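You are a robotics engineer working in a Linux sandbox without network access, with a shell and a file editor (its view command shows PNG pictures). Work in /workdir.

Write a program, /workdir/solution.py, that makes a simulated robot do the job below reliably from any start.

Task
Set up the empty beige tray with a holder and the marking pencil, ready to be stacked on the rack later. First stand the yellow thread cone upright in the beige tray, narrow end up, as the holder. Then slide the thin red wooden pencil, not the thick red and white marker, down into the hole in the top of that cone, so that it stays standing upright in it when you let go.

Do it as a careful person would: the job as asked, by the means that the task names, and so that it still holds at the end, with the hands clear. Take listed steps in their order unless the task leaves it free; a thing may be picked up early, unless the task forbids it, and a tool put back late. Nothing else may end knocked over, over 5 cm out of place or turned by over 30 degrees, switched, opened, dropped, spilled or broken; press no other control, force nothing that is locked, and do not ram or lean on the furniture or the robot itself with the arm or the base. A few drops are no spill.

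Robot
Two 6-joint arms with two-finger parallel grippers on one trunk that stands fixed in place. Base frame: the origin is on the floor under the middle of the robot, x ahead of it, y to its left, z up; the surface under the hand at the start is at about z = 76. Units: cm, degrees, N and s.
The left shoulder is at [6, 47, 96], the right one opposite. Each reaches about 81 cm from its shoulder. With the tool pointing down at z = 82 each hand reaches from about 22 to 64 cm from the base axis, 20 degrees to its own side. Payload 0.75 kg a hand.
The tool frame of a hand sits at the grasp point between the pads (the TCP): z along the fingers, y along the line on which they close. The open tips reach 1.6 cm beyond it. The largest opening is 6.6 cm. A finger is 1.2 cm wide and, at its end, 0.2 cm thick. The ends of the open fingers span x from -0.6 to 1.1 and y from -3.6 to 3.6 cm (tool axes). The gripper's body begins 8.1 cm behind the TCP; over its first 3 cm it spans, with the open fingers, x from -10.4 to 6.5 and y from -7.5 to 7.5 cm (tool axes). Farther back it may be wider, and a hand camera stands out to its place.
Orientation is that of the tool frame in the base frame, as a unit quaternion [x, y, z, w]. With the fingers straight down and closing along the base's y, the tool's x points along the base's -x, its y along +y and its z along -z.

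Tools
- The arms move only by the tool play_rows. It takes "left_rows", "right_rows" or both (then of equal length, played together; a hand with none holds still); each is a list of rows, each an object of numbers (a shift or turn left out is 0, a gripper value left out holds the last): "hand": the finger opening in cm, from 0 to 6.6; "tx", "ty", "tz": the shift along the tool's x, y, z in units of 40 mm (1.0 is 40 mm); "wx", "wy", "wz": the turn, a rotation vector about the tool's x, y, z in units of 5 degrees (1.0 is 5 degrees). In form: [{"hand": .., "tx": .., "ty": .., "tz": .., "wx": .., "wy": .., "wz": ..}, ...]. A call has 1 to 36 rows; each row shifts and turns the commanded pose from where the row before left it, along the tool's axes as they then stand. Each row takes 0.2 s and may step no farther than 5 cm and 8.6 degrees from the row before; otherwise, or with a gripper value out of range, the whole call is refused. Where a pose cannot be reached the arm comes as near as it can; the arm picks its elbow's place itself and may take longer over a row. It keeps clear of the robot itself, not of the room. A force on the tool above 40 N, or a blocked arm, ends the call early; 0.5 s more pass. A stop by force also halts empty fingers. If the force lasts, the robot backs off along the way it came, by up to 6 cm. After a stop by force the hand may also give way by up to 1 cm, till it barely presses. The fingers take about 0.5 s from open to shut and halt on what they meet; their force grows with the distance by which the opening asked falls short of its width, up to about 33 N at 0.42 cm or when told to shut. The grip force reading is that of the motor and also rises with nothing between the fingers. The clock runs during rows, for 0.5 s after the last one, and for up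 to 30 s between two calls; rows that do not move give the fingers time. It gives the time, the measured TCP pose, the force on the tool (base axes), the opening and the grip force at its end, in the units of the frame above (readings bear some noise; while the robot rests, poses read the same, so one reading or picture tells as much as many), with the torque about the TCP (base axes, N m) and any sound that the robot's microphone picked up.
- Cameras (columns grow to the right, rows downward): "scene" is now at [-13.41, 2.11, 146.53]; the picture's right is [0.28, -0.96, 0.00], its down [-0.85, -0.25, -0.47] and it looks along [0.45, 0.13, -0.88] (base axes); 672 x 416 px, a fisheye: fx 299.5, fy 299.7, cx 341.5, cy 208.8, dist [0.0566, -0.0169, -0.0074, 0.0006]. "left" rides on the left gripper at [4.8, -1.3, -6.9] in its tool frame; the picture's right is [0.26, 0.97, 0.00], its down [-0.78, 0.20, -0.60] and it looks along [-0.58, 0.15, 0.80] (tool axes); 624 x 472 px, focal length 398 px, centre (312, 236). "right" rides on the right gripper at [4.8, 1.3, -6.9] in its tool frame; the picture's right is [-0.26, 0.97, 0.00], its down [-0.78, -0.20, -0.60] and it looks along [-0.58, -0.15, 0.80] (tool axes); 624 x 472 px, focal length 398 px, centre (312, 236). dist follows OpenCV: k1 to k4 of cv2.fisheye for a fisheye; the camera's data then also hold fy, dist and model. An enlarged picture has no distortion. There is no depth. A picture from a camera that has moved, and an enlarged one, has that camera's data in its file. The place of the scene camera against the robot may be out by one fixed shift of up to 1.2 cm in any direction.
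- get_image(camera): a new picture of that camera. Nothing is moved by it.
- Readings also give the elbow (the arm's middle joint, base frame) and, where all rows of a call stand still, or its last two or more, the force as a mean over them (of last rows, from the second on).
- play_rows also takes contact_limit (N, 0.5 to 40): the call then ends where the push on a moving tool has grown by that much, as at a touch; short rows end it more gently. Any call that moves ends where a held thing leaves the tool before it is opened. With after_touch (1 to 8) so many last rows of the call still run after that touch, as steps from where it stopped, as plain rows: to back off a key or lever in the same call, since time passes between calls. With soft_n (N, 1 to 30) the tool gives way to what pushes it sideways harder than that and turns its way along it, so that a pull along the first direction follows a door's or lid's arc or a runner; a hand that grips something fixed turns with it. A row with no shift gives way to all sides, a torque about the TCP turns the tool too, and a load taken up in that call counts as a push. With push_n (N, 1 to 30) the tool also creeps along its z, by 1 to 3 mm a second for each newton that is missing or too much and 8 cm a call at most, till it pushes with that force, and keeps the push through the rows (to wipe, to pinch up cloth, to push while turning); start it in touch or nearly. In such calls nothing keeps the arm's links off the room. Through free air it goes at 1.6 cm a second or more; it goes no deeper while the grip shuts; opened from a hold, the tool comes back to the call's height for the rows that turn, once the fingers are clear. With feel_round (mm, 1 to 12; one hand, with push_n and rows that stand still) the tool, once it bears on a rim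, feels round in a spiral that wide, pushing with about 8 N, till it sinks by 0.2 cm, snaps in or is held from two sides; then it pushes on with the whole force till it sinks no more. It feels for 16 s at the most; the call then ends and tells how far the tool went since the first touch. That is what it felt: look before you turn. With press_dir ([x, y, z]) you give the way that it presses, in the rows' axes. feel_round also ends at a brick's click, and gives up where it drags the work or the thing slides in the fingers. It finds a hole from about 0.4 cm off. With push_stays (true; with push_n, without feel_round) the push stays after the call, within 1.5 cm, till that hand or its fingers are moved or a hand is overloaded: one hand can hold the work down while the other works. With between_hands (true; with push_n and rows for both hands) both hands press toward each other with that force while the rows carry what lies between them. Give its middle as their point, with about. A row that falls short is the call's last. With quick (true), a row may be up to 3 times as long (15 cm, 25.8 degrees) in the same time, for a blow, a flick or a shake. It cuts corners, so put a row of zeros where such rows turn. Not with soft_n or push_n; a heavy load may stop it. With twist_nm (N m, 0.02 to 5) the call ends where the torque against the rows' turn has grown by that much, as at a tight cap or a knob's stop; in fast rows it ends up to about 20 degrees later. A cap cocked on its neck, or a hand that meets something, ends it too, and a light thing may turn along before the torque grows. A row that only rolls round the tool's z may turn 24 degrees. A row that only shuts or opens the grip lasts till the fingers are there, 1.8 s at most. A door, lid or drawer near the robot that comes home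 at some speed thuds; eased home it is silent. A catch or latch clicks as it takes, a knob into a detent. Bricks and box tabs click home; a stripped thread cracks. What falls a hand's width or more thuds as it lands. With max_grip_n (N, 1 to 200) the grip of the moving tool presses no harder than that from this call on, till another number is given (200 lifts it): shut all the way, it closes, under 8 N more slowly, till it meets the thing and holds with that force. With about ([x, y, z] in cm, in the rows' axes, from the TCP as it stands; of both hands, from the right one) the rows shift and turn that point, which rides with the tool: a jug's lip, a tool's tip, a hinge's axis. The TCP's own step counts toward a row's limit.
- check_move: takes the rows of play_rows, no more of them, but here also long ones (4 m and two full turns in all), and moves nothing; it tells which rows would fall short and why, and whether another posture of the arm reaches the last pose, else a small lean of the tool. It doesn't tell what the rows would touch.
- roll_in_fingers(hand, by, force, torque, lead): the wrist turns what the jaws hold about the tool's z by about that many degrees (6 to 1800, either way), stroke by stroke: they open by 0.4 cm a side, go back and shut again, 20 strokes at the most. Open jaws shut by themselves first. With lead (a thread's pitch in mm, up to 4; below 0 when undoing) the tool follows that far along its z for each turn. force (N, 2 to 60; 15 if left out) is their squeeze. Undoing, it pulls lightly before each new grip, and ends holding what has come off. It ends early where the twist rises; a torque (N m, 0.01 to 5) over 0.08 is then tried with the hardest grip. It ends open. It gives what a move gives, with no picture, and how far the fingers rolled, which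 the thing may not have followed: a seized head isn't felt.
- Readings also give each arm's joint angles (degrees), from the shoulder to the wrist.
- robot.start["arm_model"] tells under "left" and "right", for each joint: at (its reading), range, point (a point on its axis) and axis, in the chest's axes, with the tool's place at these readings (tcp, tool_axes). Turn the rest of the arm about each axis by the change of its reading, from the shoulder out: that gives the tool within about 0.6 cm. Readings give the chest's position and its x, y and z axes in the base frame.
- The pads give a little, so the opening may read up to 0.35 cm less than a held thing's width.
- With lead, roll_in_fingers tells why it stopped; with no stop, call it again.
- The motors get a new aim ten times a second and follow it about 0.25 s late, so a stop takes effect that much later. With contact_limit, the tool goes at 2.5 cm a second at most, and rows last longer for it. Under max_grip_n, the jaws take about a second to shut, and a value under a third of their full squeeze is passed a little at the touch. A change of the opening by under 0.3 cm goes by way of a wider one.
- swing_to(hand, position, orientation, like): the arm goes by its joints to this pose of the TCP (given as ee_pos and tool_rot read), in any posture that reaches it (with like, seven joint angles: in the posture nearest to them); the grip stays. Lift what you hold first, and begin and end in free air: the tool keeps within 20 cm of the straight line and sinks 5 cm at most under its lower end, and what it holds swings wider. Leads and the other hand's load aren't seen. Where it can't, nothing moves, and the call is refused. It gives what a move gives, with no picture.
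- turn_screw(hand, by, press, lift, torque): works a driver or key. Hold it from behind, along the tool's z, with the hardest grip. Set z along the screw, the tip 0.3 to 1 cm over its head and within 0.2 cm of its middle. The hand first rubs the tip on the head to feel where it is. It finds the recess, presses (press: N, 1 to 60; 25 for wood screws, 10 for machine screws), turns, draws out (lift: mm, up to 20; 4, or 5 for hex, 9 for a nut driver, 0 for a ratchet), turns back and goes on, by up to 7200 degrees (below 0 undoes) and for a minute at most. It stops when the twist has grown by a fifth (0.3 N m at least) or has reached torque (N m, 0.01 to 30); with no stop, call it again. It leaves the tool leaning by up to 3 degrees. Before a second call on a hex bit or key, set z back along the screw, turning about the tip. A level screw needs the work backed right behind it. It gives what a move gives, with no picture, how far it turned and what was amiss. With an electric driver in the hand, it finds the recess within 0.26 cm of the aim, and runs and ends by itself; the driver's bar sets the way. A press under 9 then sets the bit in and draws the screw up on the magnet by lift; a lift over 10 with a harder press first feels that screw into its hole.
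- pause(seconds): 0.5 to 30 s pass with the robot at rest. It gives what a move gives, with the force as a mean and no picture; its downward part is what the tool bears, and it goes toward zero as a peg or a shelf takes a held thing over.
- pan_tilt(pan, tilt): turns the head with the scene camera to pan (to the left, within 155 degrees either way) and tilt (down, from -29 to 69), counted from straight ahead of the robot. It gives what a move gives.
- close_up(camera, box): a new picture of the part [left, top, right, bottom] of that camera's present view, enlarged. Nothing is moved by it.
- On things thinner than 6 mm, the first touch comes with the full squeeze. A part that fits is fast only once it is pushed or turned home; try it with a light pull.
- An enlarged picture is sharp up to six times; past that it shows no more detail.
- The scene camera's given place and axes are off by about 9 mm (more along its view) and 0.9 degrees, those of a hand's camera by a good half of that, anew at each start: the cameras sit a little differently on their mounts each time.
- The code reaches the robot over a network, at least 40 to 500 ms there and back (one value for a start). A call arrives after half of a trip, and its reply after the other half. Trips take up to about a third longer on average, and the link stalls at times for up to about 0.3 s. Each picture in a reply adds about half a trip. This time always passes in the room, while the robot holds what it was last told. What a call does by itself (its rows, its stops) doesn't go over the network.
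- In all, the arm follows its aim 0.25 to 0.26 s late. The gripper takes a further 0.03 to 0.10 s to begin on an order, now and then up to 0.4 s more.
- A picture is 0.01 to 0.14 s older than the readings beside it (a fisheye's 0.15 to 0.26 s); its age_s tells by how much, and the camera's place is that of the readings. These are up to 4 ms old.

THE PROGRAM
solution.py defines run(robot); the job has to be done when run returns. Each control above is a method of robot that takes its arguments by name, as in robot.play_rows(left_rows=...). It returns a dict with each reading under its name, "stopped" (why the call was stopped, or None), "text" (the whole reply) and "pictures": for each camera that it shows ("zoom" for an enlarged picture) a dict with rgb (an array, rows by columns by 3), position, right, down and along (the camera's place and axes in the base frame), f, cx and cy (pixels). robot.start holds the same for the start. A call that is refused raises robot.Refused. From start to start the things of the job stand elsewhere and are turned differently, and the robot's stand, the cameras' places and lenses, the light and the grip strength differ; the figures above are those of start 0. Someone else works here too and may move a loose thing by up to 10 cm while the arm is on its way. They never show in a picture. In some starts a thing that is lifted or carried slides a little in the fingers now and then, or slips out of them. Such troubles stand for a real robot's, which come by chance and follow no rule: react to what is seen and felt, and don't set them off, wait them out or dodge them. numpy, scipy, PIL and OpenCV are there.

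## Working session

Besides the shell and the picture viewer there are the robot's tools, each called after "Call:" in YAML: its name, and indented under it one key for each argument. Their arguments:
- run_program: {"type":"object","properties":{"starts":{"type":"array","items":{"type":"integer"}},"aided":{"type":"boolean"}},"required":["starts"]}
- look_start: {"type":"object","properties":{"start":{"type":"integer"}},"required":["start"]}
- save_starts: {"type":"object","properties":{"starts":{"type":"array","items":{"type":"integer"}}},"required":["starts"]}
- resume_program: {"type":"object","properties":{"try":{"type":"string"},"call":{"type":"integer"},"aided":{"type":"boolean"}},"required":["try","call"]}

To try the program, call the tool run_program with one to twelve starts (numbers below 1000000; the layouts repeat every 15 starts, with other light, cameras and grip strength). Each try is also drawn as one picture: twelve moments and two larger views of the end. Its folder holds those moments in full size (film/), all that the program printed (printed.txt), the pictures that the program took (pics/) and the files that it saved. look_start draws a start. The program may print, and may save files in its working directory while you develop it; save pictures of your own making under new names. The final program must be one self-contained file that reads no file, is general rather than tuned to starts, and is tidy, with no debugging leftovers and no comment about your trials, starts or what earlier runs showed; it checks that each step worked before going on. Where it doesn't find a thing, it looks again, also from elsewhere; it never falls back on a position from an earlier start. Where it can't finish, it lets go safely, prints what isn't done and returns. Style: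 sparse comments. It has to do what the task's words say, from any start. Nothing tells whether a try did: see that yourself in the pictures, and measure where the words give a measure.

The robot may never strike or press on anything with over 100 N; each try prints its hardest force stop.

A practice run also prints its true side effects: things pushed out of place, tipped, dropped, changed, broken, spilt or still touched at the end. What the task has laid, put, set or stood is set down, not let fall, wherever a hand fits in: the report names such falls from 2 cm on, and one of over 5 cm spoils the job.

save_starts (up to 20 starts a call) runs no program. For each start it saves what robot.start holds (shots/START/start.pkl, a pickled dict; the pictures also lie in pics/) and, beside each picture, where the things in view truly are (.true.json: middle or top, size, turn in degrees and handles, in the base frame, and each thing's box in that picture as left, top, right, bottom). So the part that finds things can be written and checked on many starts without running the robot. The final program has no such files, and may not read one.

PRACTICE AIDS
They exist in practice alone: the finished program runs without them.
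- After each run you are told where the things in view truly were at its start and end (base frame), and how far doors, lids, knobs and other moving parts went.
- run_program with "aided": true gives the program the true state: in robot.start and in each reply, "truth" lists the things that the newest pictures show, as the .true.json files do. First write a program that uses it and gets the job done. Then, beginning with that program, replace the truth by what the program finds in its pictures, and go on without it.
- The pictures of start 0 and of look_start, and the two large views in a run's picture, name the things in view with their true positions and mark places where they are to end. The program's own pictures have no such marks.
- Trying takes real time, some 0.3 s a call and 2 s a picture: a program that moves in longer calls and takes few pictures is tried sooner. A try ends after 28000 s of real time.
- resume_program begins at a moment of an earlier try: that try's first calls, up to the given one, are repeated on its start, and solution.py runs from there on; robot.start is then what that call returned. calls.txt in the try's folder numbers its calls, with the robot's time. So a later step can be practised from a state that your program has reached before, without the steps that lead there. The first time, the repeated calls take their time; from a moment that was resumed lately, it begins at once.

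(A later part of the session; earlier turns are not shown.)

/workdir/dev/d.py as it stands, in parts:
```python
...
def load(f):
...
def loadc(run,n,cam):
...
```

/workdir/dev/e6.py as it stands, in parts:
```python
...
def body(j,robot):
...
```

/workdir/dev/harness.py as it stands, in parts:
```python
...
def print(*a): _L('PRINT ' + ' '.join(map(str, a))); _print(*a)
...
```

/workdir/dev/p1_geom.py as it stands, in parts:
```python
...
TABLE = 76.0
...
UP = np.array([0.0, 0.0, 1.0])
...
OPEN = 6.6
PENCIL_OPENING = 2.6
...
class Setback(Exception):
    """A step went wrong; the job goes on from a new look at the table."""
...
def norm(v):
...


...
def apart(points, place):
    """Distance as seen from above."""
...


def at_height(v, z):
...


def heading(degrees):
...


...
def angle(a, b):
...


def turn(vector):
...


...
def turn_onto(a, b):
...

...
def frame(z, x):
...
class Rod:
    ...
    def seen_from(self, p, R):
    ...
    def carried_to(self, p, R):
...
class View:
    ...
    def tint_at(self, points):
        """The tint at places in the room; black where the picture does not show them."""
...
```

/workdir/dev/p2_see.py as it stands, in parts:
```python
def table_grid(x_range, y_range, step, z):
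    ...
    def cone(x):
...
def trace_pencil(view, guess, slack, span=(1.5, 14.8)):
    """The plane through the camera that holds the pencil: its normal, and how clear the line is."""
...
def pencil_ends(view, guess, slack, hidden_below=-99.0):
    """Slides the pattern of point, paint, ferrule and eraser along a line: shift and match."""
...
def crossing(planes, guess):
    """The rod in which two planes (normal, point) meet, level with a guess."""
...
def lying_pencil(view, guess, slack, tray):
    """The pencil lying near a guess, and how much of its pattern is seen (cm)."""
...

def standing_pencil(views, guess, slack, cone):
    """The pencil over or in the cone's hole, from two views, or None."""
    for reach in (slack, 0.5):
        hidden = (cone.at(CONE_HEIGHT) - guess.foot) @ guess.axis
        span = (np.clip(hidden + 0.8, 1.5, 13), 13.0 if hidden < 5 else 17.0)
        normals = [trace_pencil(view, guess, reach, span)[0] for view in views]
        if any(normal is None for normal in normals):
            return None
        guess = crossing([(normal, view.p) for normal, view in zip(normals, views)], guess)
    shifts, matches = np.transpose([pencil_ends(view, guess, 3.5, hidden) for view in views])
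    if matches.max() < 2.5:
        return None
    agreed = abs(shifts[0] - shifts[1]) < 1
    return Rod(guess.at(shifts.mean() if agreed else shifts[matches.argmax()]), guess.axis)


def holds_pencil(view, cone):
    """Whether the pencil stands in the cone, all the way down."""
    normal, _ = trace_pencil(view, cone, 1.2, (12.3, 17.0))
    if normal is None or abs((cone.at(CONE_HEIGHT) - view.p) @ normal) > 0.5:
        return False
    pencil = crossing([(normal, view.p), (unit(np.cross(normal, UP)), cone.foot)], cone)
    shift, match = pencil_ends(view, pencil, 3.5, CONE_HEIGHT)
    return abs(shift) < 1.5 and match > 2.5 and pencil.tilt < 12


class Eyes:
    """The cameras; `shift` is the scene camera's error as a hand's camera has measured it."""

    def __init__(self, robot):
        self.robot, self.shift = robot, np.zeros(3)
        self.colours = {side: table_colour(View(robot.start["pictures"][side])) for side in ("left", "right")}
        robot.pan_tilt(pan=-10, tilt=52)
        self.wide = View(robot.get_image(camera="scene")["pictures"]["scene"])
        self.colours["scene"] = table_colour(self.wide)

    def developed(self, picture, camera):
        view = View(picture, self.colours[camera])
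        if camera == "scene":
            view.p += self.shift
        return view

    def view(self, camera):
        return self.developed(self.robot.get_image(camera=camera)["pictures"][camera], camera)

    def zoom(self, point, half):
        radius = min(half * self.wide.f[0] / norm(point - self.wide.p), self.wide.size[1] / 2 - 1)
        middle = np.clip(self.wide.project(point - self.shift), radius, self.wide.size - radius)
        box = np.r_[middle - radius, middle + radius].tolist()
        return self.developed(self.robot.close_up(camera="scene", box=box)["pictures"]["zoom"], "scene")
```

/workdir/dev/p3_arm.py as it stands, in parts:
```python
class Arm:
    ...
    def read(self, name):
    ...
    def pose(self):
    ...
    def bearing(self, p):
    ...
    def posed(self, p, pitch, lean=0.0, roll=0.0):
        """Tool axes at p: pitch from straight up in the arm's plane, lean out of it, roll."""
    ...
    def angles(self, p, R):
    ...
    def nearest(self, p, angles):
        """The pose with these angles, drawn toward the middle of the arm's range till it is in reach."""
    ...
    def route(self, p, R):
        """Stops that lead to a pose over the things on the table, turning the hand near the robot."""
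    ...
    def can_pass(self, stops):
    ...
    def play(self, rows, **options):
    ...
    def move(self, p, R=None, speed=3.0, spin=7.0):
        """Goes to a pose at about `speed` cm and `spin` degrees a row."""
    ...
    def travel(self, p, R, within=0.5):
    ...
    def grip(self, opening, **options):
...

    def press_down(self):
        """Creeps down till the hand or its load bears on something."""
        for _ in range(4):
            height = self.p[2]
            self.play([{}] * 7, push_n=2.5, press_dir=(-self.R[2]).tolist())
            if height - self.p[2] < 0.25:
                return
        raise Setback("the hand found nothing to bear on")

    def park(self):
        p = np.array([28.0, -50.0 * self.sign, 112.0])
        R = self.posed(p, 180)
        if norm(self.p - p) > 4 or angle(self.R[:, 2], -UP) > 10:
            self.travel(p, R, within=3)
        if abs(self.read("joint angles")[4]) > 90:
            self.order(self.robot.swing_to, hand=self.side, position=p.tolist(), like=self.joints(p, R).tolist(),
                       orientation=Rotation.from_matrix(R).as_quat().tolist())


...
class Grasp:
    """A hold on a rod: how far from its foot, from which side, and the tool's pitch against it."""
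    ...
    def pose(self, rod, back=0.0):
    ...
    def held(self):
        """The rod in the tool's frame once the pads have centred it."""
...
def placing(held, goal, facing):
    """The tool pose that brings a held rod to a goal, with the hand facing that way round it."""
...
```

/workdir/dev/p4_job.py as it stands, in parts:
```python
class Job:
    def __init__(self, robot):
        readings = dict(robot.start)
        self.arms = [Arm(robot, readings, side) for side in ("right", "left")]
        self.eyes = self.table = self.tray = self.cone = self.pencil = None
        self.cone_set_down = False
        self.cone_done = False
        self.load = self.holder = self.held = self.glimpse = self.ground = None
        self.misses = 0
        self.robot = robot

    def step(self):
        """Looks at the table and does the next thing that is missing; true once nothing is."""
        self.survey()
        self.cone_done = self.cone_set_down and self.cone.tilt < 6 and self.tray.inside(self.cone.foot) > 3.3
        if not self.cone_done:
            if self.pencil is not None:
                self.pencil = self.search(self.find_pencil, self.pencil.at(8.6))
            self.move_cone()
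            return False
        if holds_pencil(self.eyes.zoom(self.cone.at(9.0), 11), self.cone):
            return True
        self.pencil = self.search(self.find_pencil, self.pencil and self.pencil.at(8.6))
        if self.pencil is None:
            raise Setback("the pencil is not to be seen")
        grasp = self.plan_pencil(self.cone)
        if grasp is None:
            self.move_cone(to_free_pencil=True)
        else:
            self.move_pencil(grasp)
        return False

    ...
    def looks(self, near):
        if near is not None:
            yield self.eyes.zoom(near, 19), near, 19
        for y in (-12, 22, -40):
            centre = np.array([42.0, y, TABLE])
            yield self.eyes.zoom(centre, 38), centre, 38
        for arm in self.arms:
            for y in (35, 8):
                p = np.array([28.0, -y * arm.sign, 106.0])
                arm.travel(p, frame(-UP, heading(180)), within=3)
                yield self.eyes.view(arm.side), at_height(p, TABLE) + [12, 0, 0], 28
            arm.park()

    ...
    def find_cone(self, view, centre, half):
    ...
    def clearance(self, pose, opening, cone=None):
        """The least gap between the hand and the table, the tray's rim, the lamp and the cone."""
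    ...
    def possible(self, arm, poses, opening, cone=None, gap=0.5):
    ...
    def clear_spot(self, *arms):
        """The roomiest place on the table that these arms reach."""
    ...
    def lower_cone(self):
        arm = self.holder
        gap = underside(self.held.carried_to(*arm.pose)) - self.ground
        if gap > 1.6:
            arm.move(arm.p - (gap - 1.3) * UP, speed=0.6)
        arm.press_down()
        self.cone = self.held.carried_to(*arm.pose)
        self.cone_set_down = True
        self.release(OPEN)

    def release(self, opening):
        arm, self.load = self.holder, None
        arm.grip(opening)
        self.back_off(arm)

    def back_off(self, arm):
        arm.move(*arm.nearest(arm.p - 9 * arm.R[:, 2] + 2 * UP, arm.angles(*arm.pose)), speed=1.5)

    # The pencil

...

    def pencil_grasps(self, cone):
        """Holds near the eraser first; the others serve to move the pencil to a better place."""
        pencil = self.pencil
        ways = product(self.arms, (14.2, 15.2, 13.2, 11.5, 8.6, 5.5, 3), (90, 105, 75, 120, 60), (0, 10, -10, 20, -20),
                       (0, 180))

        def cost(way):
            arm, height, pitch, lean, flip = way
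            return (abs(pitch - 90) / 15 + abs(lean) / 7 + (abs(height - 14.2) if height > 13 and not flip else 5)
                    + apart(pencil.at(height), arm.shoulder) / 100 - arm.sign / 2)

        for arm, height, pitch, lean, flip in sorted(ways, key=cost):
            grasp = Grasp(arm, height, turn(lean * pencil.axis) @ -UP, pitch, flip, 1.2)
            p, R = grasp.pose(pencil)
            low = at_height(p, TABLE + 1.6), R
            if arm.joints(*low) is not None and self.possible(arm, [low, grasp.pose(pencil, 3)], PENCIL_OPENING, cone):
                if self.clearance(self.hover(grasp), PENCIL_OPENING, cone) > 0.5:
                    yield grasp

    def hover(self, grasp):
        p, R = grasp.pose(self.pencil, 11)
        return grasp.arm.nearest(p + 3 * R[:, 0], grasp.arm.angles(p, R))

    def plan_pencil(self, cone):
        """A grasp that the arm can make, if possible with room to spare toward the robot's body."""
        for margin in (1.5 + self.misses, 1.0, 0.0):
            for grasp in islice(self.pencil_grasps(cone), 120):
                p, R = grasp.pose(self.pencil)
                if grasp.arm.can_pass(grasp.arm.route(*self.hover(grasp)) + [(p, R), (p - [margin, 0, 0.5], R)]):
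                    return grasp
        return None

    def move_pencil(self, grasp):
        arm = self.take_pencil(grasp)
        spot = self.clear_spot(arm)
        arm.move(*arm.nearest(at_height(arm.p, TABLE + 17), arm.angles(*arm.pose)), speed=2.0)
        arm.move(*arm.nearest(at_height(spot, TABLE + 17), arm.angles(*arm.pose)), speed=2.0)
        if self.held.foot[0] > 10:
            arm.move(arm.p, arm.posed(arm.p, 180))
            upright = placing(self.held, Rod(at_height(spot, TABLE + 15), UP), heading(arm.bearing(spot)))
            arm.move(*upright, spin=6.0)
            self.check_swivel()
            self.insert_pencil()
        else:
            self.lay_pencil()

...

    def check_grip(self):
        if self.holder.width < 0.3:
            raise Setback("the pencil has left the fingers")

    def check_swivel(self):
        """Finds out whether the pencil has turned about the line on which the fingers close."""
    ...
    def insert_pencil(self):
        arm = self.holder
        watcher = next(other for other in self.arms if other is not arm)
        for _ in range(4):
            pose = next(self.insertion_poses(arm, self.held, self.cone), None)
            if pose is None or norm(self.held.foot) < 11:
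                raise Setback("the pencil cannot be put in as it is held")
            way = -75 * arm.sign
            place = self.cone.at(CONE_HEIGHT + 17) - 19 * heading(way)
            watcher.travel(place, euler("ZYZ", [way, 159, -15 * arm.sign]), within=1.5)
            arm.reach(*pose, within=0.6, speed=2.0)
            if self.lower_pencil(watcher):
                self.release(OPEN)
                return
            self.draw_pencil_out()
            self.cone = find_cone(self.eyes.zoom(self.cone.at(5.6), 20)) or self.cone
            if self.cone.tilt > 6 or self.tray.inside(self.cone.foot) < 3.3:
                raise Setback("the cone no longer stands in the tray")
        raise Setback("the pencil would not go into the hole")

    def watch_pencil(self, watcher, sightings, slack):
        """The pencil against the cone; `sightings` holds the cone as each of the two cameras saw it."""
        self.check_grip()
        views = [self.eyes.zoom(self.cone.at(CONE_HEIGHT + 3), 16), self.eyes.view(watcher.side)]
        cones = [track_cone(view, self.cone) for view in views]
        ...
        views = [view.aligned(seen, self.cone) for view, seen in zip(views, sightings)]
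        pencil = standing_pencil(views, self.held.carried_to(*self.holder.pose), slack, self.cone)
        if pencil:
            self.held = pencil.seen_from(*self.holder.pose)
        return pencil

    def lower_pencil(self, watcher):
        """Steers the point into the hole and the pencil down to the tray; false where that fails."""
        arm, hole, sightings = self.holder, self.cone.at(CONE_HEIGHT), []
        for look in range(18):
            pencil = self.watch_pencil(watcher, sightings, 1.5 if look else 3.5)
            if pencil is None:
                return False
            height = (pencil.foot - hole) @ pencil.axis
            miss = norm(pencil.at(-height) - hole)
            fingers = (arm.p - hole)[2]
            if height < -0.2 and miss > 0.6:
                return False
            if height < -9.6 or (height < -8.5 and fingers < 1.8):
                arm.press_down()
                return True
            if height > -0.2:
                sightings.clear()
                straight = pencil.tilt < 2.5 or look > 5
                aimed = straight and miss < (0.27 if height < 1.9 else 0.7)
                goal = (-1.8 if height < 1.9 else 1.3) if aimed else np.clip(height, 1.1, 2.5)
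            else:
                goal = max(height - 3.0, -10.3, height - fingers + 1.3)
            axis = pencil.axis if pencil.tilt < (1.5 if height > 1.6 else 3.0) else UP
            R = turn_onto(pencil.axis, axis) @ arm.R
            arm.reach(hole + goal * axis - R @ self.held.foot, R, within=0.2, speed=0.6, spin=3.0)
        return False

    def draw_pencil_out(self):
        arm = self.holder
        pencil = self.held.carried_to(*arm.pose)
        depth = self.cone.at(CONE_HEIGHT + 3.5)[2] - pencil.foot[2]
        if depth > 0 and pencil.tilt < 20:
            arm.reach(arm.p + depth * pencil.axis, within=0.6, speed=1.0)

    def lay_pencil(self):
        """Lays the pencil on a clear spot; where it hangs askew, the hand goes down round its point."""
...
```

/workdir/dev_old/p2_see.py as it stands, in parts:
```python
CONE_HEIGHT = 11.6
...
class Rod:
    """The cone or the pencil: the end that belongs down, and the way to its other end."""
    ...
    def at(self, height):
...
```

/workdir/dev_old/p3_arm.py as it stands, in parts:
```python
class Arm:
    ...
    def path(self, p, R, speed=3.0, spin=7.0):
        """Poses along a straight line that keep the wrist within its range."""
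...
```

```bash
cd /workdir && python3 - <<'E'
p='dev/p2_see.py'; s=open(p).read()
old=s[s.index('def holds_pencil'):s.index('class Eyes')]
new='''def holds_pencil(view, cone):
    """Whether the pencil's red shows on the white top of the cone's tube."""
    disc = table_grid((-1, 1.01), (-1, 1.01), 0.1, 0.0).reshape(-1, 3)
    red, yellow, _ = view.tint_at(cone.at(CONE_HEIGHT) + disc[apart(disc, 0) < 1.05]).T
    return np.mean((red > 0.35) & (yellow < red)) > 0.12


'''
s=s.replace(old,new)
old=s[s.index('def standing_pencil'):s.index('def holds_pencil')]
new='''def standing_pencil(views, guess, slack, cone):
    """The pencil over or in the cone's hole, from two views, or None."""
    hidden = (cone.at(CONE_HEIGHT) - guess.foot) @ guess.axis
    for reach in (slack, 0.5):
        normals = [trace_pencil(view, guess, reach, (max(hidden + 0.8, 1.5), 13.0))[0] for view in views]
        if any(normal is None for normal in normals):
            return None
        guess = crossing([(normal, view.p) for normal, view in zip(normals, views)], guess)
    if hidden > 3:
        return guess
    shifts, matches = np.transpose([pencil_ends(view, guess, 3.5, hidden) for view in views])
    if matches.max() < 2.5:
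        return None
    agreed = abs(shifts[0] - shifts[1]) < 1
    return Rod(guess.at(shifts.mean() if agreed else shifts[matches.argmax()]), guess.axis)


'''
s=s.replace(old,new)
open(p,'w').write(s)

p='dev/p3_arm.py'; s=open(p).read()
old=s[s.index('    def press_down'):s.index('    def park')]
new='''    def press_down(self):
        """Creeps down till the hand or its load bears on something, then takes the push off."""
        for _ in range(7):
            height = self.p[2]
            self.play([{}] * 7, push_n=2.5, press_dir=(-self.R[2]).tolist())
            if height - self.p[2] < 0.25 and self.read("force")[2] > 3:
                return self.move(self.p + 0.45 * UP)
        raise Setback("the hand found nothing to bear on")

'''
s=s.replace(old,new)
open(p,'w').write(s)

p='dev/p4_job.py'; s=open(p).read()
s=s.replace("\n        self.misses = 0","")
s=s.replace('''            for y in (35, 8):
                p = np.array([28.0, -y * arm.sign, 106.0])
                arm.travel(p, frame(-UP, heading(180)), within=3)
                yield self.eyes.view(arm.side), at_height(p, TABLE) + [12, 0, 0], 28
''','''            for y, way in ((45, 0), (45, 90), (12, 90), (12, 0)):
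                p, way = np.array([30.0, -y * arm.sign, 106.0]), heading(way * arm.sign)
                arm.travel(p, frame(-UP, -way), within=3)
                yield self.eyes.view(arm.side), at_height(p, TABLE) + 15 * way, 28
''')
s=s.replace('''        self.cone_set_down = True
        self.release(OPEN)

    def release(self, opening):
        arm, self.load = self.holder, None
        arm.grip(opening)
        self.back_off(arm)

    def back_off(self, arm):
        arm.move(*arm.nearest(arm.p - 9 * arm.R[:, 2] + 2 * UP, arm.angles(*arm.pose)), speed=1.5)
''','''        self.cone_set_down = True
        self.release(OPEN)

    def release(self, opening):
        self.load = None
        self.holder.grip(opening)
        self.back_off(self.holder)

    def back_off(self, arm):
        way = -9 * arm.R[:, 2]
        arm.move(*arm.nearest(arm.p + at_height(way, max(way[2] + 2, 7)), arm.angles(*arm.pose)), speed=1.5)
''')
old=s[s.index('    def pencil_grasps'):s.index('    def check_grip')]
new='''    def pencil_grasps(self, cone):
        """Square holds near the eraser first; the others serve to move the pencil to a better place."""
        heights = {14.2: 0, 15.2: 1, 13.2: 1.2, 8.6: 5, 11.5: 5.1, 5.5: 5.2, 3.0: 5.3}
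        pitches = {90: 0, 105: 1.1, 120: 2.2, 75: 3, 60: 6}
        leans = {0: 0, 10: 7, -10: 7, 18: 14, -18: 14}

        def cost(way):
            arm, height, pitch, lean, flip = way
            return (max(heights[height], 5.5 * bool(flip)) + pitches[pitch] + leans[lean]
                    + apart(self.pencil.at(height), arm.shoulder) / 100 - arm.sign / 2)

        for arm, height, pitch, lean, flip in sorted(product(self.arms, heights, pitches, leans, (0, 180)), key=cost):
            grasp = Grasp(arm, height, turn(lean * self.pencil.axis) @ -UP, pitch, flip, 1.2)
            if self.has_room(grasp, cone, 0.5) and self.clearance(self.hover(grasp), PENCIL_OPENING, cone) > 0.5:
                yield grasp

    def has_room(self, grasp, cone, gap):
        return self.possible(grasp.arm, [grasp.pose(self.pencil, back) for back in (0, 3)], PENCIL_OPENING, cone, gap)

    def hover(self, grasp):
        p, R = grasp.pose(self.pencil, 11)
        return grasp.arm.nearest(p + 3 * R[:, 0], grasp.arm.angles(p, R))

    def way_down(self, grasp, margin):
        """The last poses of a grasp, with a margin toward the robot's body."""
        p, R = grasp.pose(self.pencil)
        return [(p, R), (p - [margin, 0, 0.3], R)]

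    def plan_pencil(self):
        for grasp in islice(self.pencil_grasps(self.cone), 200):
            if grasp.arm.can_pass(grasp.arm.route(*self.hover(grasp)) + self.way_down(grasp, 0.8)):
                return grasp
        return None

    def move_pencil(self, grasp):
        arm = self.take_pencil(self.approach_pencil(grasp))
        spot = self.clear_spot(arm)
        arm.move(*arm.nearest(at_height(arm.p, TABLE + 17), arm.angles(*arm.pose)), speed=2.0)
        arm.move(*arm.nearest(at_height(spot, TABLE + 17), arm.angles(*arm.pose)), speed=2.0)
        if self.held.foot[0] > 10:
            arm.move(arm.p, arm.posed(arm.p, 180))
            upright = placing(self.held, Rod(at_height(spot, TABLE + 15), UP), heading(arm.bearing(spot)))
            arm.move(*upright, spin=6.0)
            self.check_swivel()
            self.insert_pencil()
        else:
            self.lay_pencil()

    def sight_pencil(self, arm, slack):
        seen, match = lying_pencil(self.eyes.view(arm.side), self.pencil, slack, self.tray)
        if match < 3 or angle(seen.axis, self.pencil.axis) > 14:
            raise Setback("the pencil is not where the hand expected it")
        self.pencil = seen

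    def approach_pencil(self, grasp):
        """Brings the hand over the pencil; picks another grasp where the closer look calls for it."""
        arm = grasp.arm
        for _ in range(4):
            arm.travel(*self.hover(grasp))
            self.sight_pencil(arm, 5.0)
            if self.has_room(grasp, self.cone, 0.2) and arm.can_pass(self.way_down(grasp, 0.5)):
                return grasp
            grasp = self.plan_pencil()
            if grasp is None or grasp.arm is not arm:
                break
        raise Setback("the pencil cannot be taken from here")

    def take_pencil(self, grasp):
        arm = grasp.arm
        arm.grip(PENCIL_OPENING, max_grip_n=200)
        for height, slack in ((3.0, 1.5), (2.0, 1.0), (0.7, None)):
            p, R = grasp.pose(self.pencil)
            if not self.has_room(grasp, self.cone, -0.2):
                raise Setback("the pencil has been moved")
            arm.reach(p + height * UP, R, within=0.25, speed=1.5)
            if slack:
                self.sight_pencil(arm, slack)
        if abs(arm.R[2, 1]) > 0.1:
            arm.grip(1.7)
        arm.press_down()
        arm.grip(0)
        if not 0.35 < arm.width < 0.95:
            raise Setback("the fingers did not close on the pencil")
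        self.load, self.holder, self.held = "pencil", arm, grasp.held
        arm.reach(arm.p + 3 * UP, within=1.0, speed=1.0)
        self.check_grip()
        return arm

'''
s=s.replace(old,new)
s=s.replace("grasp = self.plan_pencil(self.cone)","grasp = self.plan_pencil()")
s=s.replace('''            if self.lower_pencil(watcher):
                self.release(OPEN)
''','''            if self.lower_pencil(watcher):
                self.release(3.5)
''')
old=s[s.index('    def lower_pencil'):s.index('    def draw_pencil_out')]
new='''    def lower_pencil(self, watcher):
        """Steers the point into the hole and the pencil down to the tray; false where that fails."""
        arm, hole, sightings, lag = self.holder, self.cone.at(CONE_HEIGHT), [], 0.0
        for look in range(18):
            pencil = self.watch_pencil(watcher, sightings, 1.5 if look else 3.5)
            if pencil is None:
                return False
            height = (pencil.foot - hole) @ pencil.axis
            miss = norm(pencil.at(-height) - hole)
            if height < -0.2 and miss > 0.6:
                return False
            if height < -6.3:
                arm.press_down()
                return self.held.carried_to(*arm.pose).foot[2] < hole[2] - 8
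            if height > -0.2:
                sightings.clear()
                straight = pencil.tilt < 2.5 or look > 5
                aimed = straight and miss < (0.27 if height < 1.9 else 0.7)
                goal = (-1.8 if height < 1.9 else 1.3) if aimed else np.clip(height, 1.1, 2.5)
            else:
                goal = max(height - 3.0, -7.3)
            axis = pencil.axis if pencil.tilt < (1.5 if height > 1.6 else 3.0) else UP
            R = turn_onto(pencil.axis, axis) @ arm.R
            p = hole + goal * axis - R @ self.held.foot
            arm.reach(p, R, within=0.2 if goal > 0 else 9.0, speed=0.6, spin=3.0)
            lag = lag + arm.p[2] - p[2] if goal < 0 else 0.0
            if lag > 3.5:
                arm.move(arm.p + lag * UP)
                return False
        return False

'''
s=s.replace(old,new)
open(p,'w').write(s)
p='dev/harness.py'; s=open(p).read()
s=s.replace("take_pencil ","take_pencil approach_pencil ")
open(p,'w').write(s)
E
grep -n "def reach" -A8 dev/p3_arm.py
```

```text
146:    def reach(self, p, R=None, within=0.3, **pace):
147-        """Goes to a pose and takes up what the soft joints leave of the way."""
148-        R = self.R if R is None else R
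149-        for _ in range(3):
150-            self.move(p, R, **pace)
151-            if norm((p - self.p) * [1, 1, 0.5]) < within and norm(turn_vector(R.T @ self.R)) < 2:
152-                break
153-
154-    def travel(self, p, R, within=0.5):
```

```bash
cd /workdir && python3 - <<'E'
p='dev/p4_job.py'; s=open(p).read()
s=s.replace('''            arm.reach(p, R, within=0.2 if goal > 0 else 9.0, speed=0.6, spin=3.0)
            lag = lag + arm.p[2] - p[2] if goal < 0 else 0.0
            if lag > 3.5:
''','''            if goal > 0:
                arm.reach(p, R, within=0.2, speed=0.6, spin=3.0)
                continue
            arm.move(p, R, speed=0.6, spin=3.0)
            lag += arm.p[2] - p[2]
            if lag > 4:
''')
s=s.replace('''        pencil = standing_pencil(views, self.held.carried_to(*self.holder.pose), slack, self.cone)
        if pencil:
            self.held = pencil.seen_from(*self.holder.pose)
        return pencil
''','''        guess = self.held.carried_to(*self.holder.pose)
        pencil = standing_pencil(views, guess, slack, self.cone)
        if pencil is None:
            return guess if guess.foot[2] < hole[2] - 4 else None
        self.held = pencil.seen_from(*self.holder.pose)
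        return pencil
''')
open(p,'w').write(s)
p='dev/p3_arm.py'; s=open(p).read()
s=s.replace('self.read("force")[2] > 3','self.read("force")[2] > 1.5')
open(p,'w').write(s)
E
cat > /tmp/t.py <<'E'
exec(open('/workdir/dev/d.py').read())
import re
def share(view,cone):
    disc = table_grid((-1, 1.01), (-1, 1.01), 0.1, 0.0).reshape(-1, 3)
    red, yellow, _ = view.tint_at(cone.at(CONE_HEIGHT) + disc[apart(disc, 0) < 1.05]).T
    return np.mean((red > 0.35) & (yellow < red))
for r in sorted(glob.glob('/workdir/runs/01[01]_*')):
    run=os.path.basename(r); o=[]
    Z=sorted(glob.glob(r+'/pics/*_zoom.json'))
    for z in Z[:12]+Z[-1:]:
        d=json.load(open(z))
        n=int(os.path.basename(z).split('_')[0])
        if d['f']<1500: continue
        v=loadc(run,n,'zoom'); c=find_cone(v)
        if c and c.tilt<3: o.append(f'{n}:{share(v,c):.2f}')
    print(run,o)
E
./py /tmp/t.py; ./build
```

```text
010_start1 ['8:0.00', '19:0.00', '61:0.00', '137:0.22']
010_start12 ['8:0.00', '20:0.00', '25:0.00', '33:0.00', '78:0.00', '149:0.23']
010_start2 ['8:0.00', '19:0.00', '56:0.00', '94:0.00', '137:0.27']
010_start4 ['8:0.00', '16:0.00', '53:0.00', '65:0.00', '177:0.19']
010_start5 ['8:0.00', '16:0.00', '47:0.00', '453:0.27']
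010_start7 ['8:0.00', '27:0.00', '44:0.00', '87:0.00', '159:0.29']
011_start10 ['8:0.01', '17:0.01', '64:0.00', '65:0.00', '102:0.00', '138:0.21']
011_start11 ['8:0.00', '18:0.00', '60:0.00', '133:0.27']
011_start13 ['8:0.00', '64:0.00', '136:0.23']
011_start20 ['8:0.00', '17:0.00', '64:0.00']
011_start5 ['8:0.00', '16:0.00', '53:0.00', '95:0.00']
011_start6 ['9:0.00', '18:0.00', '62:0.00', '84:0.00', '152:0.28']
011_start8 ['8:0.00', '16:0.00', '28:0.00', '75:0.00']
011_start9 ['8:0.00', '16:0.00', '32:0.00', '76:0.00', '164:0.26']
1353 solution.py
```

```bash
cd /workdir && sed -i 's/(yellow < red)) > 0.12/(yellow < red)) > 0.09/' dev/p2_see.py && ./build && cat > sm <<'E'
#!/bin/bash
# sm RUNPREFIX : one-line summary per run
for r in /workdir/runs/$1_*; do echo "$(basename $r): $(grep -v '^$' $r/printed.txt | sed 's/Setback: //; s/the //g; s/stopped in row.*hand)://; s/; commanded.*//' | cut -c1-45 | tr '\n' '|')"; done
E
chmod +x sm
```

```text
1353 solution.py
```

Call:
run_program:
  starts: [5,20,35,8,23]
  aided: true

```text
start 5: the program ran to its end; ended at 565 s after 1096 calls; force stops 0; side effects: none; picture: runs/012_start5/film.png
truly, at the start (base frame, cm): thread cone middle [26.5, -15.8, 81.8], turned 59.0 degrees; button tray middle [31.1, 4.0, 77.0], turned 76.0 degrees; pencil middle [23.0, -33.9, 76.4], turned 82.0 degrees; thread cone middle [53.0, 24.0, 88.2], turned 90.0 degrees; full bobbin middle [65.3, 40.0, 76.8], turned 90.0 degrees; empty bobbin middle [65.3, 36.8, 76.8], turned 90.0 degrees; bobbin tray middle [67.0, 40.0, 76.8], turned 94.0 degrees; empty bobbin middle [68.7, 43.2, 76.8], turned 90.0 degrees; full bobbin middle [68.7, 40.0, 76.8], turned 90.0 degrees; full bobbin middle [68.7, 36.8,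 76.8], turned 90.0 degrees
truly, at the end (base frame, cm): thread cone middle [30.6, 4.1, 82.2], turned 62.0 degrees; button tray middle [31.1, 4.0, 77.0], turned 76.0 degrees; pencil middle [30.3, 4.2, 85.0], turned 171.0 degrees; marker pen middle [32.5, -52.8, 76.9], turned 90.0 degrees; lamp gooseneck middle [62.8, -45.7, 92.3], turned to 0.2 degrees (shut 0.0, open -30.0); pattern weight middle [51.0, -60.0, 78.2], turned 90.0 degrees; thread cone middle [53.0, 24.0, 88.2], turned 90.0 degrees; lamp button middle [56.1, -44.5, 79.7], slid to -0.0 (shut 0.0, open 0.2); gooseneck lamp middle [54.5, -44.5, 77.7], turned 90.0 degrees
truly, parts that move: lamp gooseneck turns from 0 (shut) to -30 (open) degrees: 0.2 at the start, 0.2 to 0.2 on the way, 0.2 at the end; lamp button slides from 0 (shut) to 2 (open) mm: -0 at the start, -0 to -0 on the way, -0 at the end
Setback: the right arm was stopped: stopped in row 5 (right hand): the held thing left the tool; the commanded pose is now the measured one
Setback: the pencil has left the fingers
Setback: the pencil cannot be taken from here
Done: the cone stands in the tray and the pencil stands in the cone.

start 20: the program ran to its end; ended at 294 s after 352 calls; force stops 0; side effects: none; picture: runs/012_start20/film.png
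truly, at the start (base frame, cm): thread cone middle [26.5, -15.8, 81.8], turned 59.0 degrees; button tray middle [31.1, 4.0, 77.0], turned 76.0 degrees; pencil middle [23.0, -33.9, 76.4], turned 81.0 degrees; thread cone middle [53.0, 24.0, 88.2], turned 90.0 degrees; full bobbin middle [65.3, 40.0, 76.8], turned 90.0 degrees; empty bobbin middle [65.3, 36.8, 76.8], turned 90.0 degrees; bobbin tray middle [67.0, 40.0, 76.8], turned 94.0 degrees; lamp gooseneck middle [62.8, -45.7, 92.3], turned to 0.2 degrees (shut 0.0, open -30.0); empty bobbin middle [68.7, 43.2, 76.8], turned 90.0 degrees; full bobbin middle [68.7, 40.0, 76.8], turned 90.0 degrees; marker pen middle [32.5, -52.8, 76.9], turned 90.0 degrees; full bobbin middle [68.7, 36.8, 76.8], turned 90.0 degrees; lamp button middle [56.1, -44.5, 79.7], slid to -0.0 (shut 0.0, open 0.2)
truly, at the end (base frame, cm): thread cone middle [31.6, 4.1, 82.2], turned 79.0 degrees; button tray middle [31.1, 4.0, 77.0], turned 76.0 degrees; pencil middle [31.7, 4.1, 85.0], turned -140.0 degrees; marker pen middle [32.5, -52.8, 76.9], turned 90.0 degrees; lamp gooseneck middle [62.8, -45.7, 92.3], turned to 0.2 degrees (shut 0.0, open -30.0); pattern weight middle [51.0, -60.0, 78.2], turned 90.0 degrees; thread cone middle [53.0, 24.0, 88.2], turned 90.0 degrees; lamp button middle [56.1, -44.5, 79.7], slid to -0.0 (shut 0.0, open 0.2); gooseneck lamp middle [54.5, -44.5, 77.7], turned 90.0 degrees
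truly, parts that move: lamp gooseneck turns from 0 (shut) to -30 (open) degrees: 0.2 at the start, 0.2 to 0.2 on the way, 0.2 at the end; lamp button slides from 0 (shut) to 2 (open) mm: -0 at the start, -0 to -0 on the way, -0 at the end
Setback: the cone is not where the hand expected it
Setback: the pencil is not where the hand expected it
Done: the cone stands in the tray and the pencil stands in the cone.

start 35: the program ran to its end; ended at 378 s after 386 calls; force stops 0; side effects: none; picture: runs/012_start35/film.png
truly, at the start (base frame, cm): thread cone middle [26.5, -15.8, 81.8], turned 59.0 degrees; button tray middle [31.1, 4.0, 77.0], turned 76.0 degrees; pencil middle [23.0, -33.9, 76.4], turned 82.0 degrees; lamp gooseneck middle [62.8, -45.7, 92.3], turned to 0.2 degrees (shut 0.0, open -30.0); thread cone middle [53.0, 24.0, 88.2], turned 90.0 degrees; marker pen middle [32.5, -52.8, 76.9], turned 90.0 degrees; lamp button middle [56.1, -44.5, 79.7], slid to -0.0 (shut 0.0, open 0.2); gooseneck lamp middle [54.5, -44.5, 77.7], turned 90.0 degrees; pattern weight middle [51.0, -60.0, 78.2], turned 90.0 degrees; pocket piece middle [51.5, -23.0, 76.0]; flat screwdriver middle [58.8, 30.0, 77.2], turned 92.0 degrees; full bobbin middle [65.3, 40.0, 76.8], turned 90.0 degrees
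truly, at the end (base frame, cm): thread cone middle [30.8, 4.9, 82.2], turned 80.0 degrees; button tray middle [32.0, 3.4, 77.0], turned 75.0 degrees; pencil middle [30.9, 5.0, 85.0], turned -152.0 degrees; marker pen middle [32.5, -52.8, 76.9], turned 90.0 degrees; lamp gooseneck middle [62.8, -45.7, 92.3], turned to 0.2 degrees (shut 0.0, open -30.0); pattern weight middle [51.0, -60.0, 78.2], turned 90.0 degrees; thread cone middle [53.0, 24.0, 88.2], turned 90.0 degrees; lamp button middle [56.1, -44.5, 79.7], slid to -0.0 (shut 0.0, open 0.2); gooseneck lamp middle [54.5, -44.5, 77.7], turned 90.0 degrees
truly, parts that move: lamp gooseneck turns from 0 (shut) to -30 (open) degrees: 0.2 at the start, 0.2 to 0.2 on the way, 0.2 at the end; lamp button slides from 0 (shut) to 2 (open) mm: -0 at the start, -0 to -0 on the way, -0 at the end
Setback: the cone is not where the hand expected it
Setback: the cone is not where the hand expected it
Done: the cone stands in the tray and the pencil stands in the cone.

start 8: the program ran to its end; ended at 210 s after 139 calls; force stops 0; side effects: none; picture: runs/012_start8/film.png
truly, at the start (base frame, cm): thread cone middle [33.1, -17.1, 81.8], turned 158.0 degrees; button tray middle [33.7, 7.1, 77.0], turned 83.0 degrees; pencil middle [39.7, -36.6, 76.4], turned -27.0 degrees; pocket facing middle [51.5, 3.0, 76.0]; pocket piece middle [51.5, -13.0, 76.0]; test swatch middle [51.0, 18.0, 76.0]; lamp gooseneck middle [62.8, -35.7, 92.3], turned to 0.2 degrees (shut 0.0, open -30.0); marker pen middle [32.5, -51.1, 76.9], turned 90.0 degrees
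truly, at the end (base frame, cm): thread cone middle [33.7, 8.0, 82.2], turned 174.0 degrees; button tray middle [33.7, 7.2, 77.0], turned 83.0 degrees; pencil middle [33.8, 7.7, 85.0], turned 177.0 degrees; marker pen middle [32.5, -51.1, 76.9], turned 90.0 degrees; thread cone middle [53.0, 34.0, 88.2], turned 90.0 degrees; pattern weight middle [51.0, -50.0, 78.2], turned 90.0 degrees; lamp gooseneck middle [62.8, -35.7, 92.3], turned to 0.2 degrees (shut 0.0, open -30.0); pattern weight middle [53.0, -62.0, 78.2], turned 90.0 degrees
truly, parts that move: lamp gooseneck turns from 0 (shut) to -30 (open) degrees: 0.2 at the start, 0.2 to 0.2 on the way, 0.2 at the end; lamp button slides from 0 (shut) to 2 (open) mm: -0 at the start, -0 to -0 on the way, -0 at the end; presser foot lifter turns from 0 (shut) to 70 (open) degrees: -0 at the start, -0 to -0 on the way, -0 at the end
Done: the cone stands in the tray and the pencil stands in the cone.

start 23: the program ran to its end; ended at 165 s after 115 calls; force stops 0; side effects: none; picture: runs/012_start23/film.png
truly, at the start (base frame, cm): thread cone middle [33.1, -17.1, 81.8], turned 158.0 degrees; button tray middle [33.7, 7.1, 77.0], turned 83.0 degrees; pencil middle [39.7, -36.6, 76.4], turned -27.0 degrees; thread cone middle [53.0, 34.0, 88.2], turned 90.0 degrees; lamp gooseneck middle [62.8, -35.7, 92.3], turned to 0.2 degrees (shut 0.0, open -30.0); marker pen middle [32.5, -51.1, 76.9], turned 90.0 degrees; lamp button middle [56.1, -34.5, 79.7], slid to -0.0 (shut 0.0, open 0.2); pattern weight middle [51.0, -50.0, 78.2], turned 90.0 degrees; flat screwdriver middle [58.8, 40.0, 77.2], turned 92.0 degrees; gooseneck lamp middle [54.5, -34.5, 77.7], turned 90.0 degrees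; empty bobbin middle [65.3, 46.8, 76.8], turned 90.0 degrees; full bobbin middle [65.3, 50.0, 76.8], turned 90.0 degrees
truly, at the end (base frame, cm): thread cone middle [34.7, 6.9, 82.2], turned 170.0 degrees; button tray middle [33.7, 7.1, 77.0], turned 83.0 degrees; pencil middle [34.5, 6.7, 85.0], turned 66.0 degrees; marker pen middle [32.5, -51.1, 76.9], turned 90.0 degrees; thread cone middle [53.0, 34.0, 88.2], turned 90.0 degrees; pattern weight middle [51.0, -50.0, 78.2], turned 90.0 degrees; lamp gooseneck middle [62.8, -35.7, 92.3], turned to 0.2 degrees (shut 0.0, open -30.0); pattern weight middle [53.0, -62.0, 78.2], turned 90.0 degrees
truly, parts that move: lamp gooseneck turns from 0 (shut) to -30 (open) degrees: 0.2 at the start, 0.2 to 0.2 on the way, 0.2 at the end; lamp button slides from 0 (shut) to 2 (open) mm: -0 at the start, -0 to -0 on the way, -0 at the end; presser foot lifter turns from 0 (shut) to 70 (open) degrees: -0 at the start, -0 to -0 on the way, -0 at the end
Done: the cone stands in the tray and the pencil stands in the cone.
```

```bash
cd /workdir && cat > lq <<'E'
#!/bin/bash
# quiet log
/workdir/lg "$@" | grep -vE "\? (right|left)|cone_slid|find_tray|holds_pencil -> False|survey|clear_spot\(|plan_pencil\(|-> right|-> left" | cut -c1-140
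E
chmod +x lq; ./lq 012_start5 50 2000 | grep -vE "track_cone|find_cone" | head -90
```

```text
 52 63.3 lying_pencil -> (Rod([24.02 -25.2 76.4],[-0.14 -0.99 -0.],tilt 90.0),14.80)
135 63.3 plan_pencil -> Grasp(right,h5.5,side[-0.17 0.02 -0.98],p90,f0,roll140)
135 63.3 approach_pencil(Grasp(right,h5.5,side[-0.17 0.02 -0.98],p90,f0,roll140))
140 97.7 lying_pencil -> (Rod([24.3 -22.76 76.4],[-0.19 -0.98 0.],tilt 90.0),13.56)
141 97.7 approach_pencil -> Grasp(right,h5.5,side[-0.17 0.02 -0.98],p90,f0,roll147)
141 97.7 take_pencil(Grasp(right,h5.5,side[-0.17 0.02 -0.98],p90,f0,roll147))
144 102.0 lying_pencil -> (Rod([24.55 -23.81 76.4],[-0.2 -0.98 0.],tilt 90.0),13.42)
146 103.5 lying_pencil -> (Rod([24.73 -23.46 76.4],[-0.2 -0.98 0.],tilt 90.0),13.31)
154 116.3 T pencil ([22.5, -34.1, 76.4], 79.0, 18)
154 116.3 > r n5 p[23.53, -29.12, 80.42] F[-0.2, 0.5, -0.6] w0.0 q[39, 9, 0, 136, 12, 43, 132] stopped in row 5 (right hand): the held thing
154 116.3 PRINT Setback: the right arm was stopped: stopped in row 5 (right hand): the held thing left the tool; the commanded pose is now t
154 116.3 let_go()
155 117.2 > r n3 p[23.53, -29.12, 80.42] F[0.4, 0.0, -0.7] w0.0 q[39, 9, 0, 136, 12, 43, 132] stopped in row 1 (right hand): the held thing 
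167 133.5 lying_pencil -> (Rod([23.88 -25.44 76.4],[-0.18 -0.98 -0.],tilt 90.0),14.69)
238 133.5 plan_pencil -> Grasp(right,h3.0,side[-0.17 0.03 -0.98],p90,f0,roll147)
238 133.5 approach_pencil(Grasp(right,h3.0,side[-0.17 0.03 -0.98],p90,f0,roll147))
243 165.0 lying_pencil -> (Rod([24.05 -23.27 76.4],[-0.23 -0.97 0.],tilt 90.0),13.84)
244 165.0 approach_pencil -> Grasp(right,h3.0,side[-0.17 0.03 -0.98],p90,f0,roll153)
244 165.0 take_pencil(Grasp(right,h3.0,side[-0.17 0.03 -0.98],p90,f0,roll153))
247 169.4 lying_pencil -> (Rod([24.29 -24.31 76.4],[-0.25 -0.97 0.],tilt 90.0),13.31)
249 170.8 lying_pencil -> (Rod([24.43 -24.17 76.4],[-0.25 -0.97 0.],tilt 90.0),13.54)
255 180.6 T pencil ([22.2, -34.1, 76.4], 78.0, 29)
256 182.3 T pencil ([21.6, -34.3, 76.4], 78.0, 54)
256 182.3 PRINT Setback: the pencil has left the fingers
256 182.3 let_go()
257 183.2 > r n3 p[23.18, -27.83, 80.1] F[1.2, 0.8, 0.0] w0.0 q[42, 10, 0, 135, 12, 42, 137] stopped in row 1 (right hand): the held thing l
268 198.7 lying_pencil -> (Rod([23.19 -25.26 76.4],[-0.18 -0.98 -0.],tilt 90.0),12.66)
411 198.7 plan_pencil -> Grasp(right,h3.0,side[-0.17 0.03 -0.98],p60,f0,roll149)
411 198.7 approach_pencil(Grasp(right,h3.0,side[-0.17 0.03 -0.98],p60,f0,roll149))
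415 245.0 lying_pencil -> (Rod([22.76 -23.11 76.4],[-0.25 -0.97 0.],tilt 90.0),13.79)
616 245.0 PRINT Setback: the pencil cannot be taken from here
616 245.0 let_go()
627 303.4 lying_pencil -> (Rod([23.2 -25.22 76.4],[-0.18 -0.98 -0.],tilt 90.0),12.59)
693 303.4 plan_pencil -> Grasp(right,h3.0,side[-0.17 0.03 -0.98],p90,f0,roll148)
693 303.4 approach_pencil(Grasp(right,h3.0,side[-0.17 0.03 -0.98],p90,f0,roll148))
698 333.0 lying_pencil -> (Rod([23.18 -23.46 76.4],[-0.24 -0.97 0.],tilt 90.0),13.73)
835 333.0 plan_pencil -> Grasp(right,h3.0,side[-0.17 0.04 -0.98],p60,f0,roll154)
839 369.4 lying_pencil -> (Rod([22.83 -22.94 76.4],[-0.24 -0.97 0.],tilt 90.0),13.88)
996 369.4 plan_pencil -> Grasp(right,h3.0,side[-0.3 0.08 -0.95],p90,f0,roll155)
1001 410.4 lying_pencil -> (Rod([23.37 -23.41 76.4],[-0.25 -0.97 0.],tilt 90.0),14.24)
1002 410.4 approach_pencil -> Grasp(right,h3.0,side[-0.3 0.08 -0.95],p90,f0,roll154)
1002 410.4 take_pencil(Grasp(right,h3.0,side[-0.3 0.08 -0.95],p90,f0,roll154))
1005 414.8 lying_pencil -> (Rod([23.7 -24.09 76.4],[-0.26 -0.96 0.],tilt 90.0),13.75)
1007 416.2 lying_pencil -> (Rod([23.84 -24.29 76.4],[-0.26 -0.97 0.],tilt 90.0),13.76)
1014 427.5 T pencil ([20.9, -34.8, 79.0], 78.0, 53)
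1014 427.5 clear_spot -> [31.5 -23. 76.]
1015 430.0 T pencil ([21.0, -35.3, 91.5], 76.0, 54)
1016 432.3 T pencil ([29.2, -29.6, 92.5], 71.0, 55)
1016 432.3 lay_pencil()
1016 432.3 draw_pencil_out()
1016 432.3 clear_spot -> [31.5 -23. 76.]
1018 441.1 T pencil ([32.8, -17.2, 90.9], -96.0, 74)
1019 442.4 T pencil ([32.0, -17.2, 90.9], -89.0, 74)
1020 446.1 T pencil ([31.8, -21.9, 80.4], -87.0, 72)
1021 447.9 T pencil ([31.4, -22.3, 76.7], -88.0, 76)
1022 448.8 T pencil ([31.2, -22.5, 76.5], -88.0, 79)
1023 450.9 T pencil ([31.1, -22.5, 76.4], -88.0, 82)
1025 453.9 release(2.60)
1026 455.4 T pencil ([31.1, -22.6, 76.4], -87.0, 90)
1035 464.5 lying_pencil -> (Rod([31.25 -30.88 76.4],[-0.05 1. 0.],tilt 90.0),15.02)
1036 464.5 plan_pencil -> Grasp(right,h14.2,side[0. 0. -1.],p90,f0,roll-42)
1036 464.5 approach_pencil(Grasp(right,h14.2,side[0. 0. -1.],p90,f0,roll-42))
1040 475.3 lying_pencil -> (Rod([30.29 -30.2 76.4],[0.01 1. 0.],tilt 90.0),8.03)
1041 475.3 approach_pencil -> Grasp(right,h14.2,side[0. 0. -1.],p90,f0,roll-38)
1041 475.3 take_pencil(Grasp(right,h14.2,side[0. 0. -1.],p90,f0,roll-38))
1045 480.5 lying_pencil -> (Rod([30.07 -30.69 76.4],[0.02 1. 0.],tilt 90.0),4.91)
1048 482.6 lying_pencil -> (Rod([30.1 -30.72 76.4],[0.02 1. 0.],tilt 90.0),5.70)
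1053 490.7 T pencil ([30.8, -22.6, 76.4], -88.0, 96)
1054 492.6 T pencil ([30.3, -23.4, 78.3], -88.0, 97)
1055 493.9 T pencil ([30.8, -22.8, 79.4], -88.0, 96)
1055 493.9 clear_spot -> [31.5 -18. 76.]
1056 496.8 T pencil ([30.8, -22.9, 91.6], -89.0, 97)
1057 497.9 T pencil ([31.7, -23.8, 91.6], -91.0, 98)
1058 500.2 T pencil ([28.7, -22.8, 91.6], -129.0, 96)
1059 505.2 T pencil ([31.5, -16.6, 100.6], 37.0, 87)
1059 505.2 check_swivel()
1060 505.2 insert_pencil()
1063 514.1 T pencil ([30.1, 5.1, 98.7], 55.0, 88)
1063 514.1 lower_pencil(left)
1065 514.1 standing_pencil -> Rod([30.16 5.99 90.26],[-0.05 -0.06 1.],tilt 4.4)
1066 516.8 T pencil ([30.6, 4.3, 97.0], -119.0, 91)
1067 518.4 T pencil ([30.8, 4.1, 98.1], -132.0, 90)
1068 519.5 T pencil ([31.1, 4.0, 98.6], 40.0, 90)
1070 519.5 standing_pencil -> Rod([30.68 4.35 90.12],[0.01 -0. 1.],tilt 0.4)
1071 522.8 T pencil ([30.9, 4.3, 99.2], 52.0, 89)
1072 524.3 T pencil ([30.5, 4.2, 98.8], 61.0, 89)
1073 525.6 T pencil ([30.5, 4.1, 97.8], 19.0, 90)
1075 525.6 standing_pencil -> Rod([30.1 4.45 89.26],[-0. -0. 1.],tilt 0.2)
1076 530.2 T pencil ([30.4, 4.2, 94.5], 2.0, 90)
1078 530.2 standing_pencil -> Rod([30.08 4.44 86.03],[-0.01 0. 1.],tilt 0.4)
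```

```bash
cd /workdir && ./lq 012_start35 0 100 | head -75
```

```text
 1 2.1 T thread cone ([26.5, -15.8, 81.8], 59.0, 0)
 1 2.1 T button tray ([31.1, 4.0, 77.0], 76.0, 0)
 1 2.1 T pencil ([23.0, -33.9, 76.4], 82.0, 0)
 6 5.8 find_cone -> Rod([25.96 -17.06 76.21],[0. 0. 1.],tilt 0.0)
 7 5.8 find_cone -> Rod([26.15 -17.17 76.22],[0. 0. 1.],tilt 0.0)
 10 5.8 take_cone(Grasp(right,h7.4,side[0.56 0.83 0.],p150,f0.0,roll0.0))
 13 18.3 T thread cone ([28.1, -15.8, 81.8], 59.0, 0)
 14 18.3 T thread cone ([32.2, -15.9, 81.8], 59.0, 0)
 14 18.3 find_cone -> Rod([27.4 -17.23 76.22],[0. 0. 1.],tilt 0.0)
 15 18.3 track_cone -> Rod([31.64 -15.99 76.28],[0.05 -0.02 1.],tilt 3.0)
 15 18.3 calibrate([4.59 1.08 0.05])
 18 22.5 track_cone -> Rod([31.91 -16.08 76.5],[0.05 -0. 1.],tilt 2.6)
 20 24.9 track_cone -> Rod([32.13 -16.2 76.46],[0.03 -0.01 1.],tilt 1.8)
 22 27.1 track_cone -> Rod([32.33 -16.53 76.44],[0.02 -0.01 1.],tilt 1.2)
 26 30.6 track_cone -> Rod([32.33 -16.54 76.44],[0.02 -0.01 1.],tilt 1.2)
 28 33.0 track_cone -> Rod([32.54 -16.63 76.5],[0.01 -0.01 1.],tilt 1.1)
 28 33.0 carry_cone(Rod([35.43 3.45 76.4],[0. 0. 1.],tilt 0.0))
 29 35.3 T thread cone ([31.9, -16.7, 84.2], 59.0, 1)
 30 35.3 track_cone -> Rod([31.81 -17.21 78.9],[0.03 -0. 1.],tilt 1.7)
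 31 37.0 T thread cone ([32.0, -16.7, 85.6], 59.0, 1)
 32 37.0 track_cone -> Rod([31.84 -17.15 80.41],[0.03 -0. 1.],tilt 1.7)
 33 39.5 T thread cone ([33.4, -11.8, 87.1], 60.0, 2)
 34 39.5 track_cone -> Rod([33.38 -12.1 81.72],[0. -0.03 1.],tilt 1.7)
 35 42.2 T thread cone ([34.3, -6.8, 85.6], 61.0, 2)
 36 42.2 track_cone -> Rod([34.16 -7.1 80.33],[0. -0.03 1.],tilt 1.6)
 37 44.7 T thread cone ([35.0, -2.0, 85.6], 61.0, 2)
 38 44.7 track_cone -> Rod([34.82 -2.3 80.28],[0. -0.03 1.],tilt 1.6)
 39 47.2 T thread cone ([35.8, 3.0, 85.4], 61.0, 2)
 40 47.2 track_cone -> Rod([35.49 2.7 80.07],[0.01 -0.03 1.],tilt 1.7)
 41 48.8 T thread cone ([35.8, 3.8, 85.7], 61.0, 2)
 42 48.8 track_cone -> Rod([35.55 3.6 80.39],[0.01 -0.03 1.],tilt 1.9)
 42 48.8 follow_tray(Rod([35.43 3.45 76.4],[0. 0. 1.],tilt 0.0))
 43 48.8 lower_cone()
 44 52.0 T thread cone ([36.0, 4.3, 83.8], 61.0, 2)
 46 55.0 release(6.60)
 47 56.5 T thread cone ([35.2, 4.5, 83.4], 62.0, 10)
 48 59.2 T thread cone ([34.8, 3.9, 82.8], 70.0, 18)
 48 59.2 T button tray ([31.9, 3.4, 77.0], 75.0, 0)
 53 67.0 find_cone -> Rod([41.35 2.78 77.17],[-0.3 0.08 0.95],tilt 18.2)
 57 67.0 take_cone(Grasp(right,h7.4,side[0.58 0.82 0.],p150,f0.0,roll-9))
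 62 79.7 find_cone -> Rod([41.32 2.82 77.15],[-0.3 0.07 0.95],tilt 17.8)
 63 79.7 track_cone -> None
 63 79.7 PRINT Setback: the cone is not where the hand expected it
 63 79.7 let_go()
 67 90.4 find_cone -> Rod([41.36 2.78 77.17],[-0.3 0.08 0.95],tilt 18.2)
 71 90.4 take_cone(Grasp(right,h7.4,side[0.58 0.82 0.],p150,f0.0,roll-9))
 76 103.3 find_cone -> None
 77 103.3 track_cone -> None
 77 103.3 PRINT Setback: the cone is not where the hand expected it
 77 103.3 let_go()
 81 115.0 find_cone -> Rod([41.38 2.79 77.17],[-0.3 0.08 0.95],tilt 18.3)
 85 115.0 take_cone(Grasp(right,h7.4,side[0.58 0.82 0.],p150,f0.0,roll-9))
 90 127.5 find_cone -> Rod([41.3 2.81 77.14],[-0.29 0.07 0.95],tilt 17.6)
 91 127.5 track_cone -> Rod([35.27 3.27 77.17],[-0.25 0.07 0.97],tilt 14.9)
 91 127.5 calibrate([-5.7 0.39 0.13])
 95 135.1 track_cone -> Rod([35.03 2.98 76.69],[-0.24 0.07 0.97],tilt 14.3)
 99 139.7 track_cone -> Rod([35.25 2.87 76.86],[-0.23 0.08 0.97],tilt 14.0)
```

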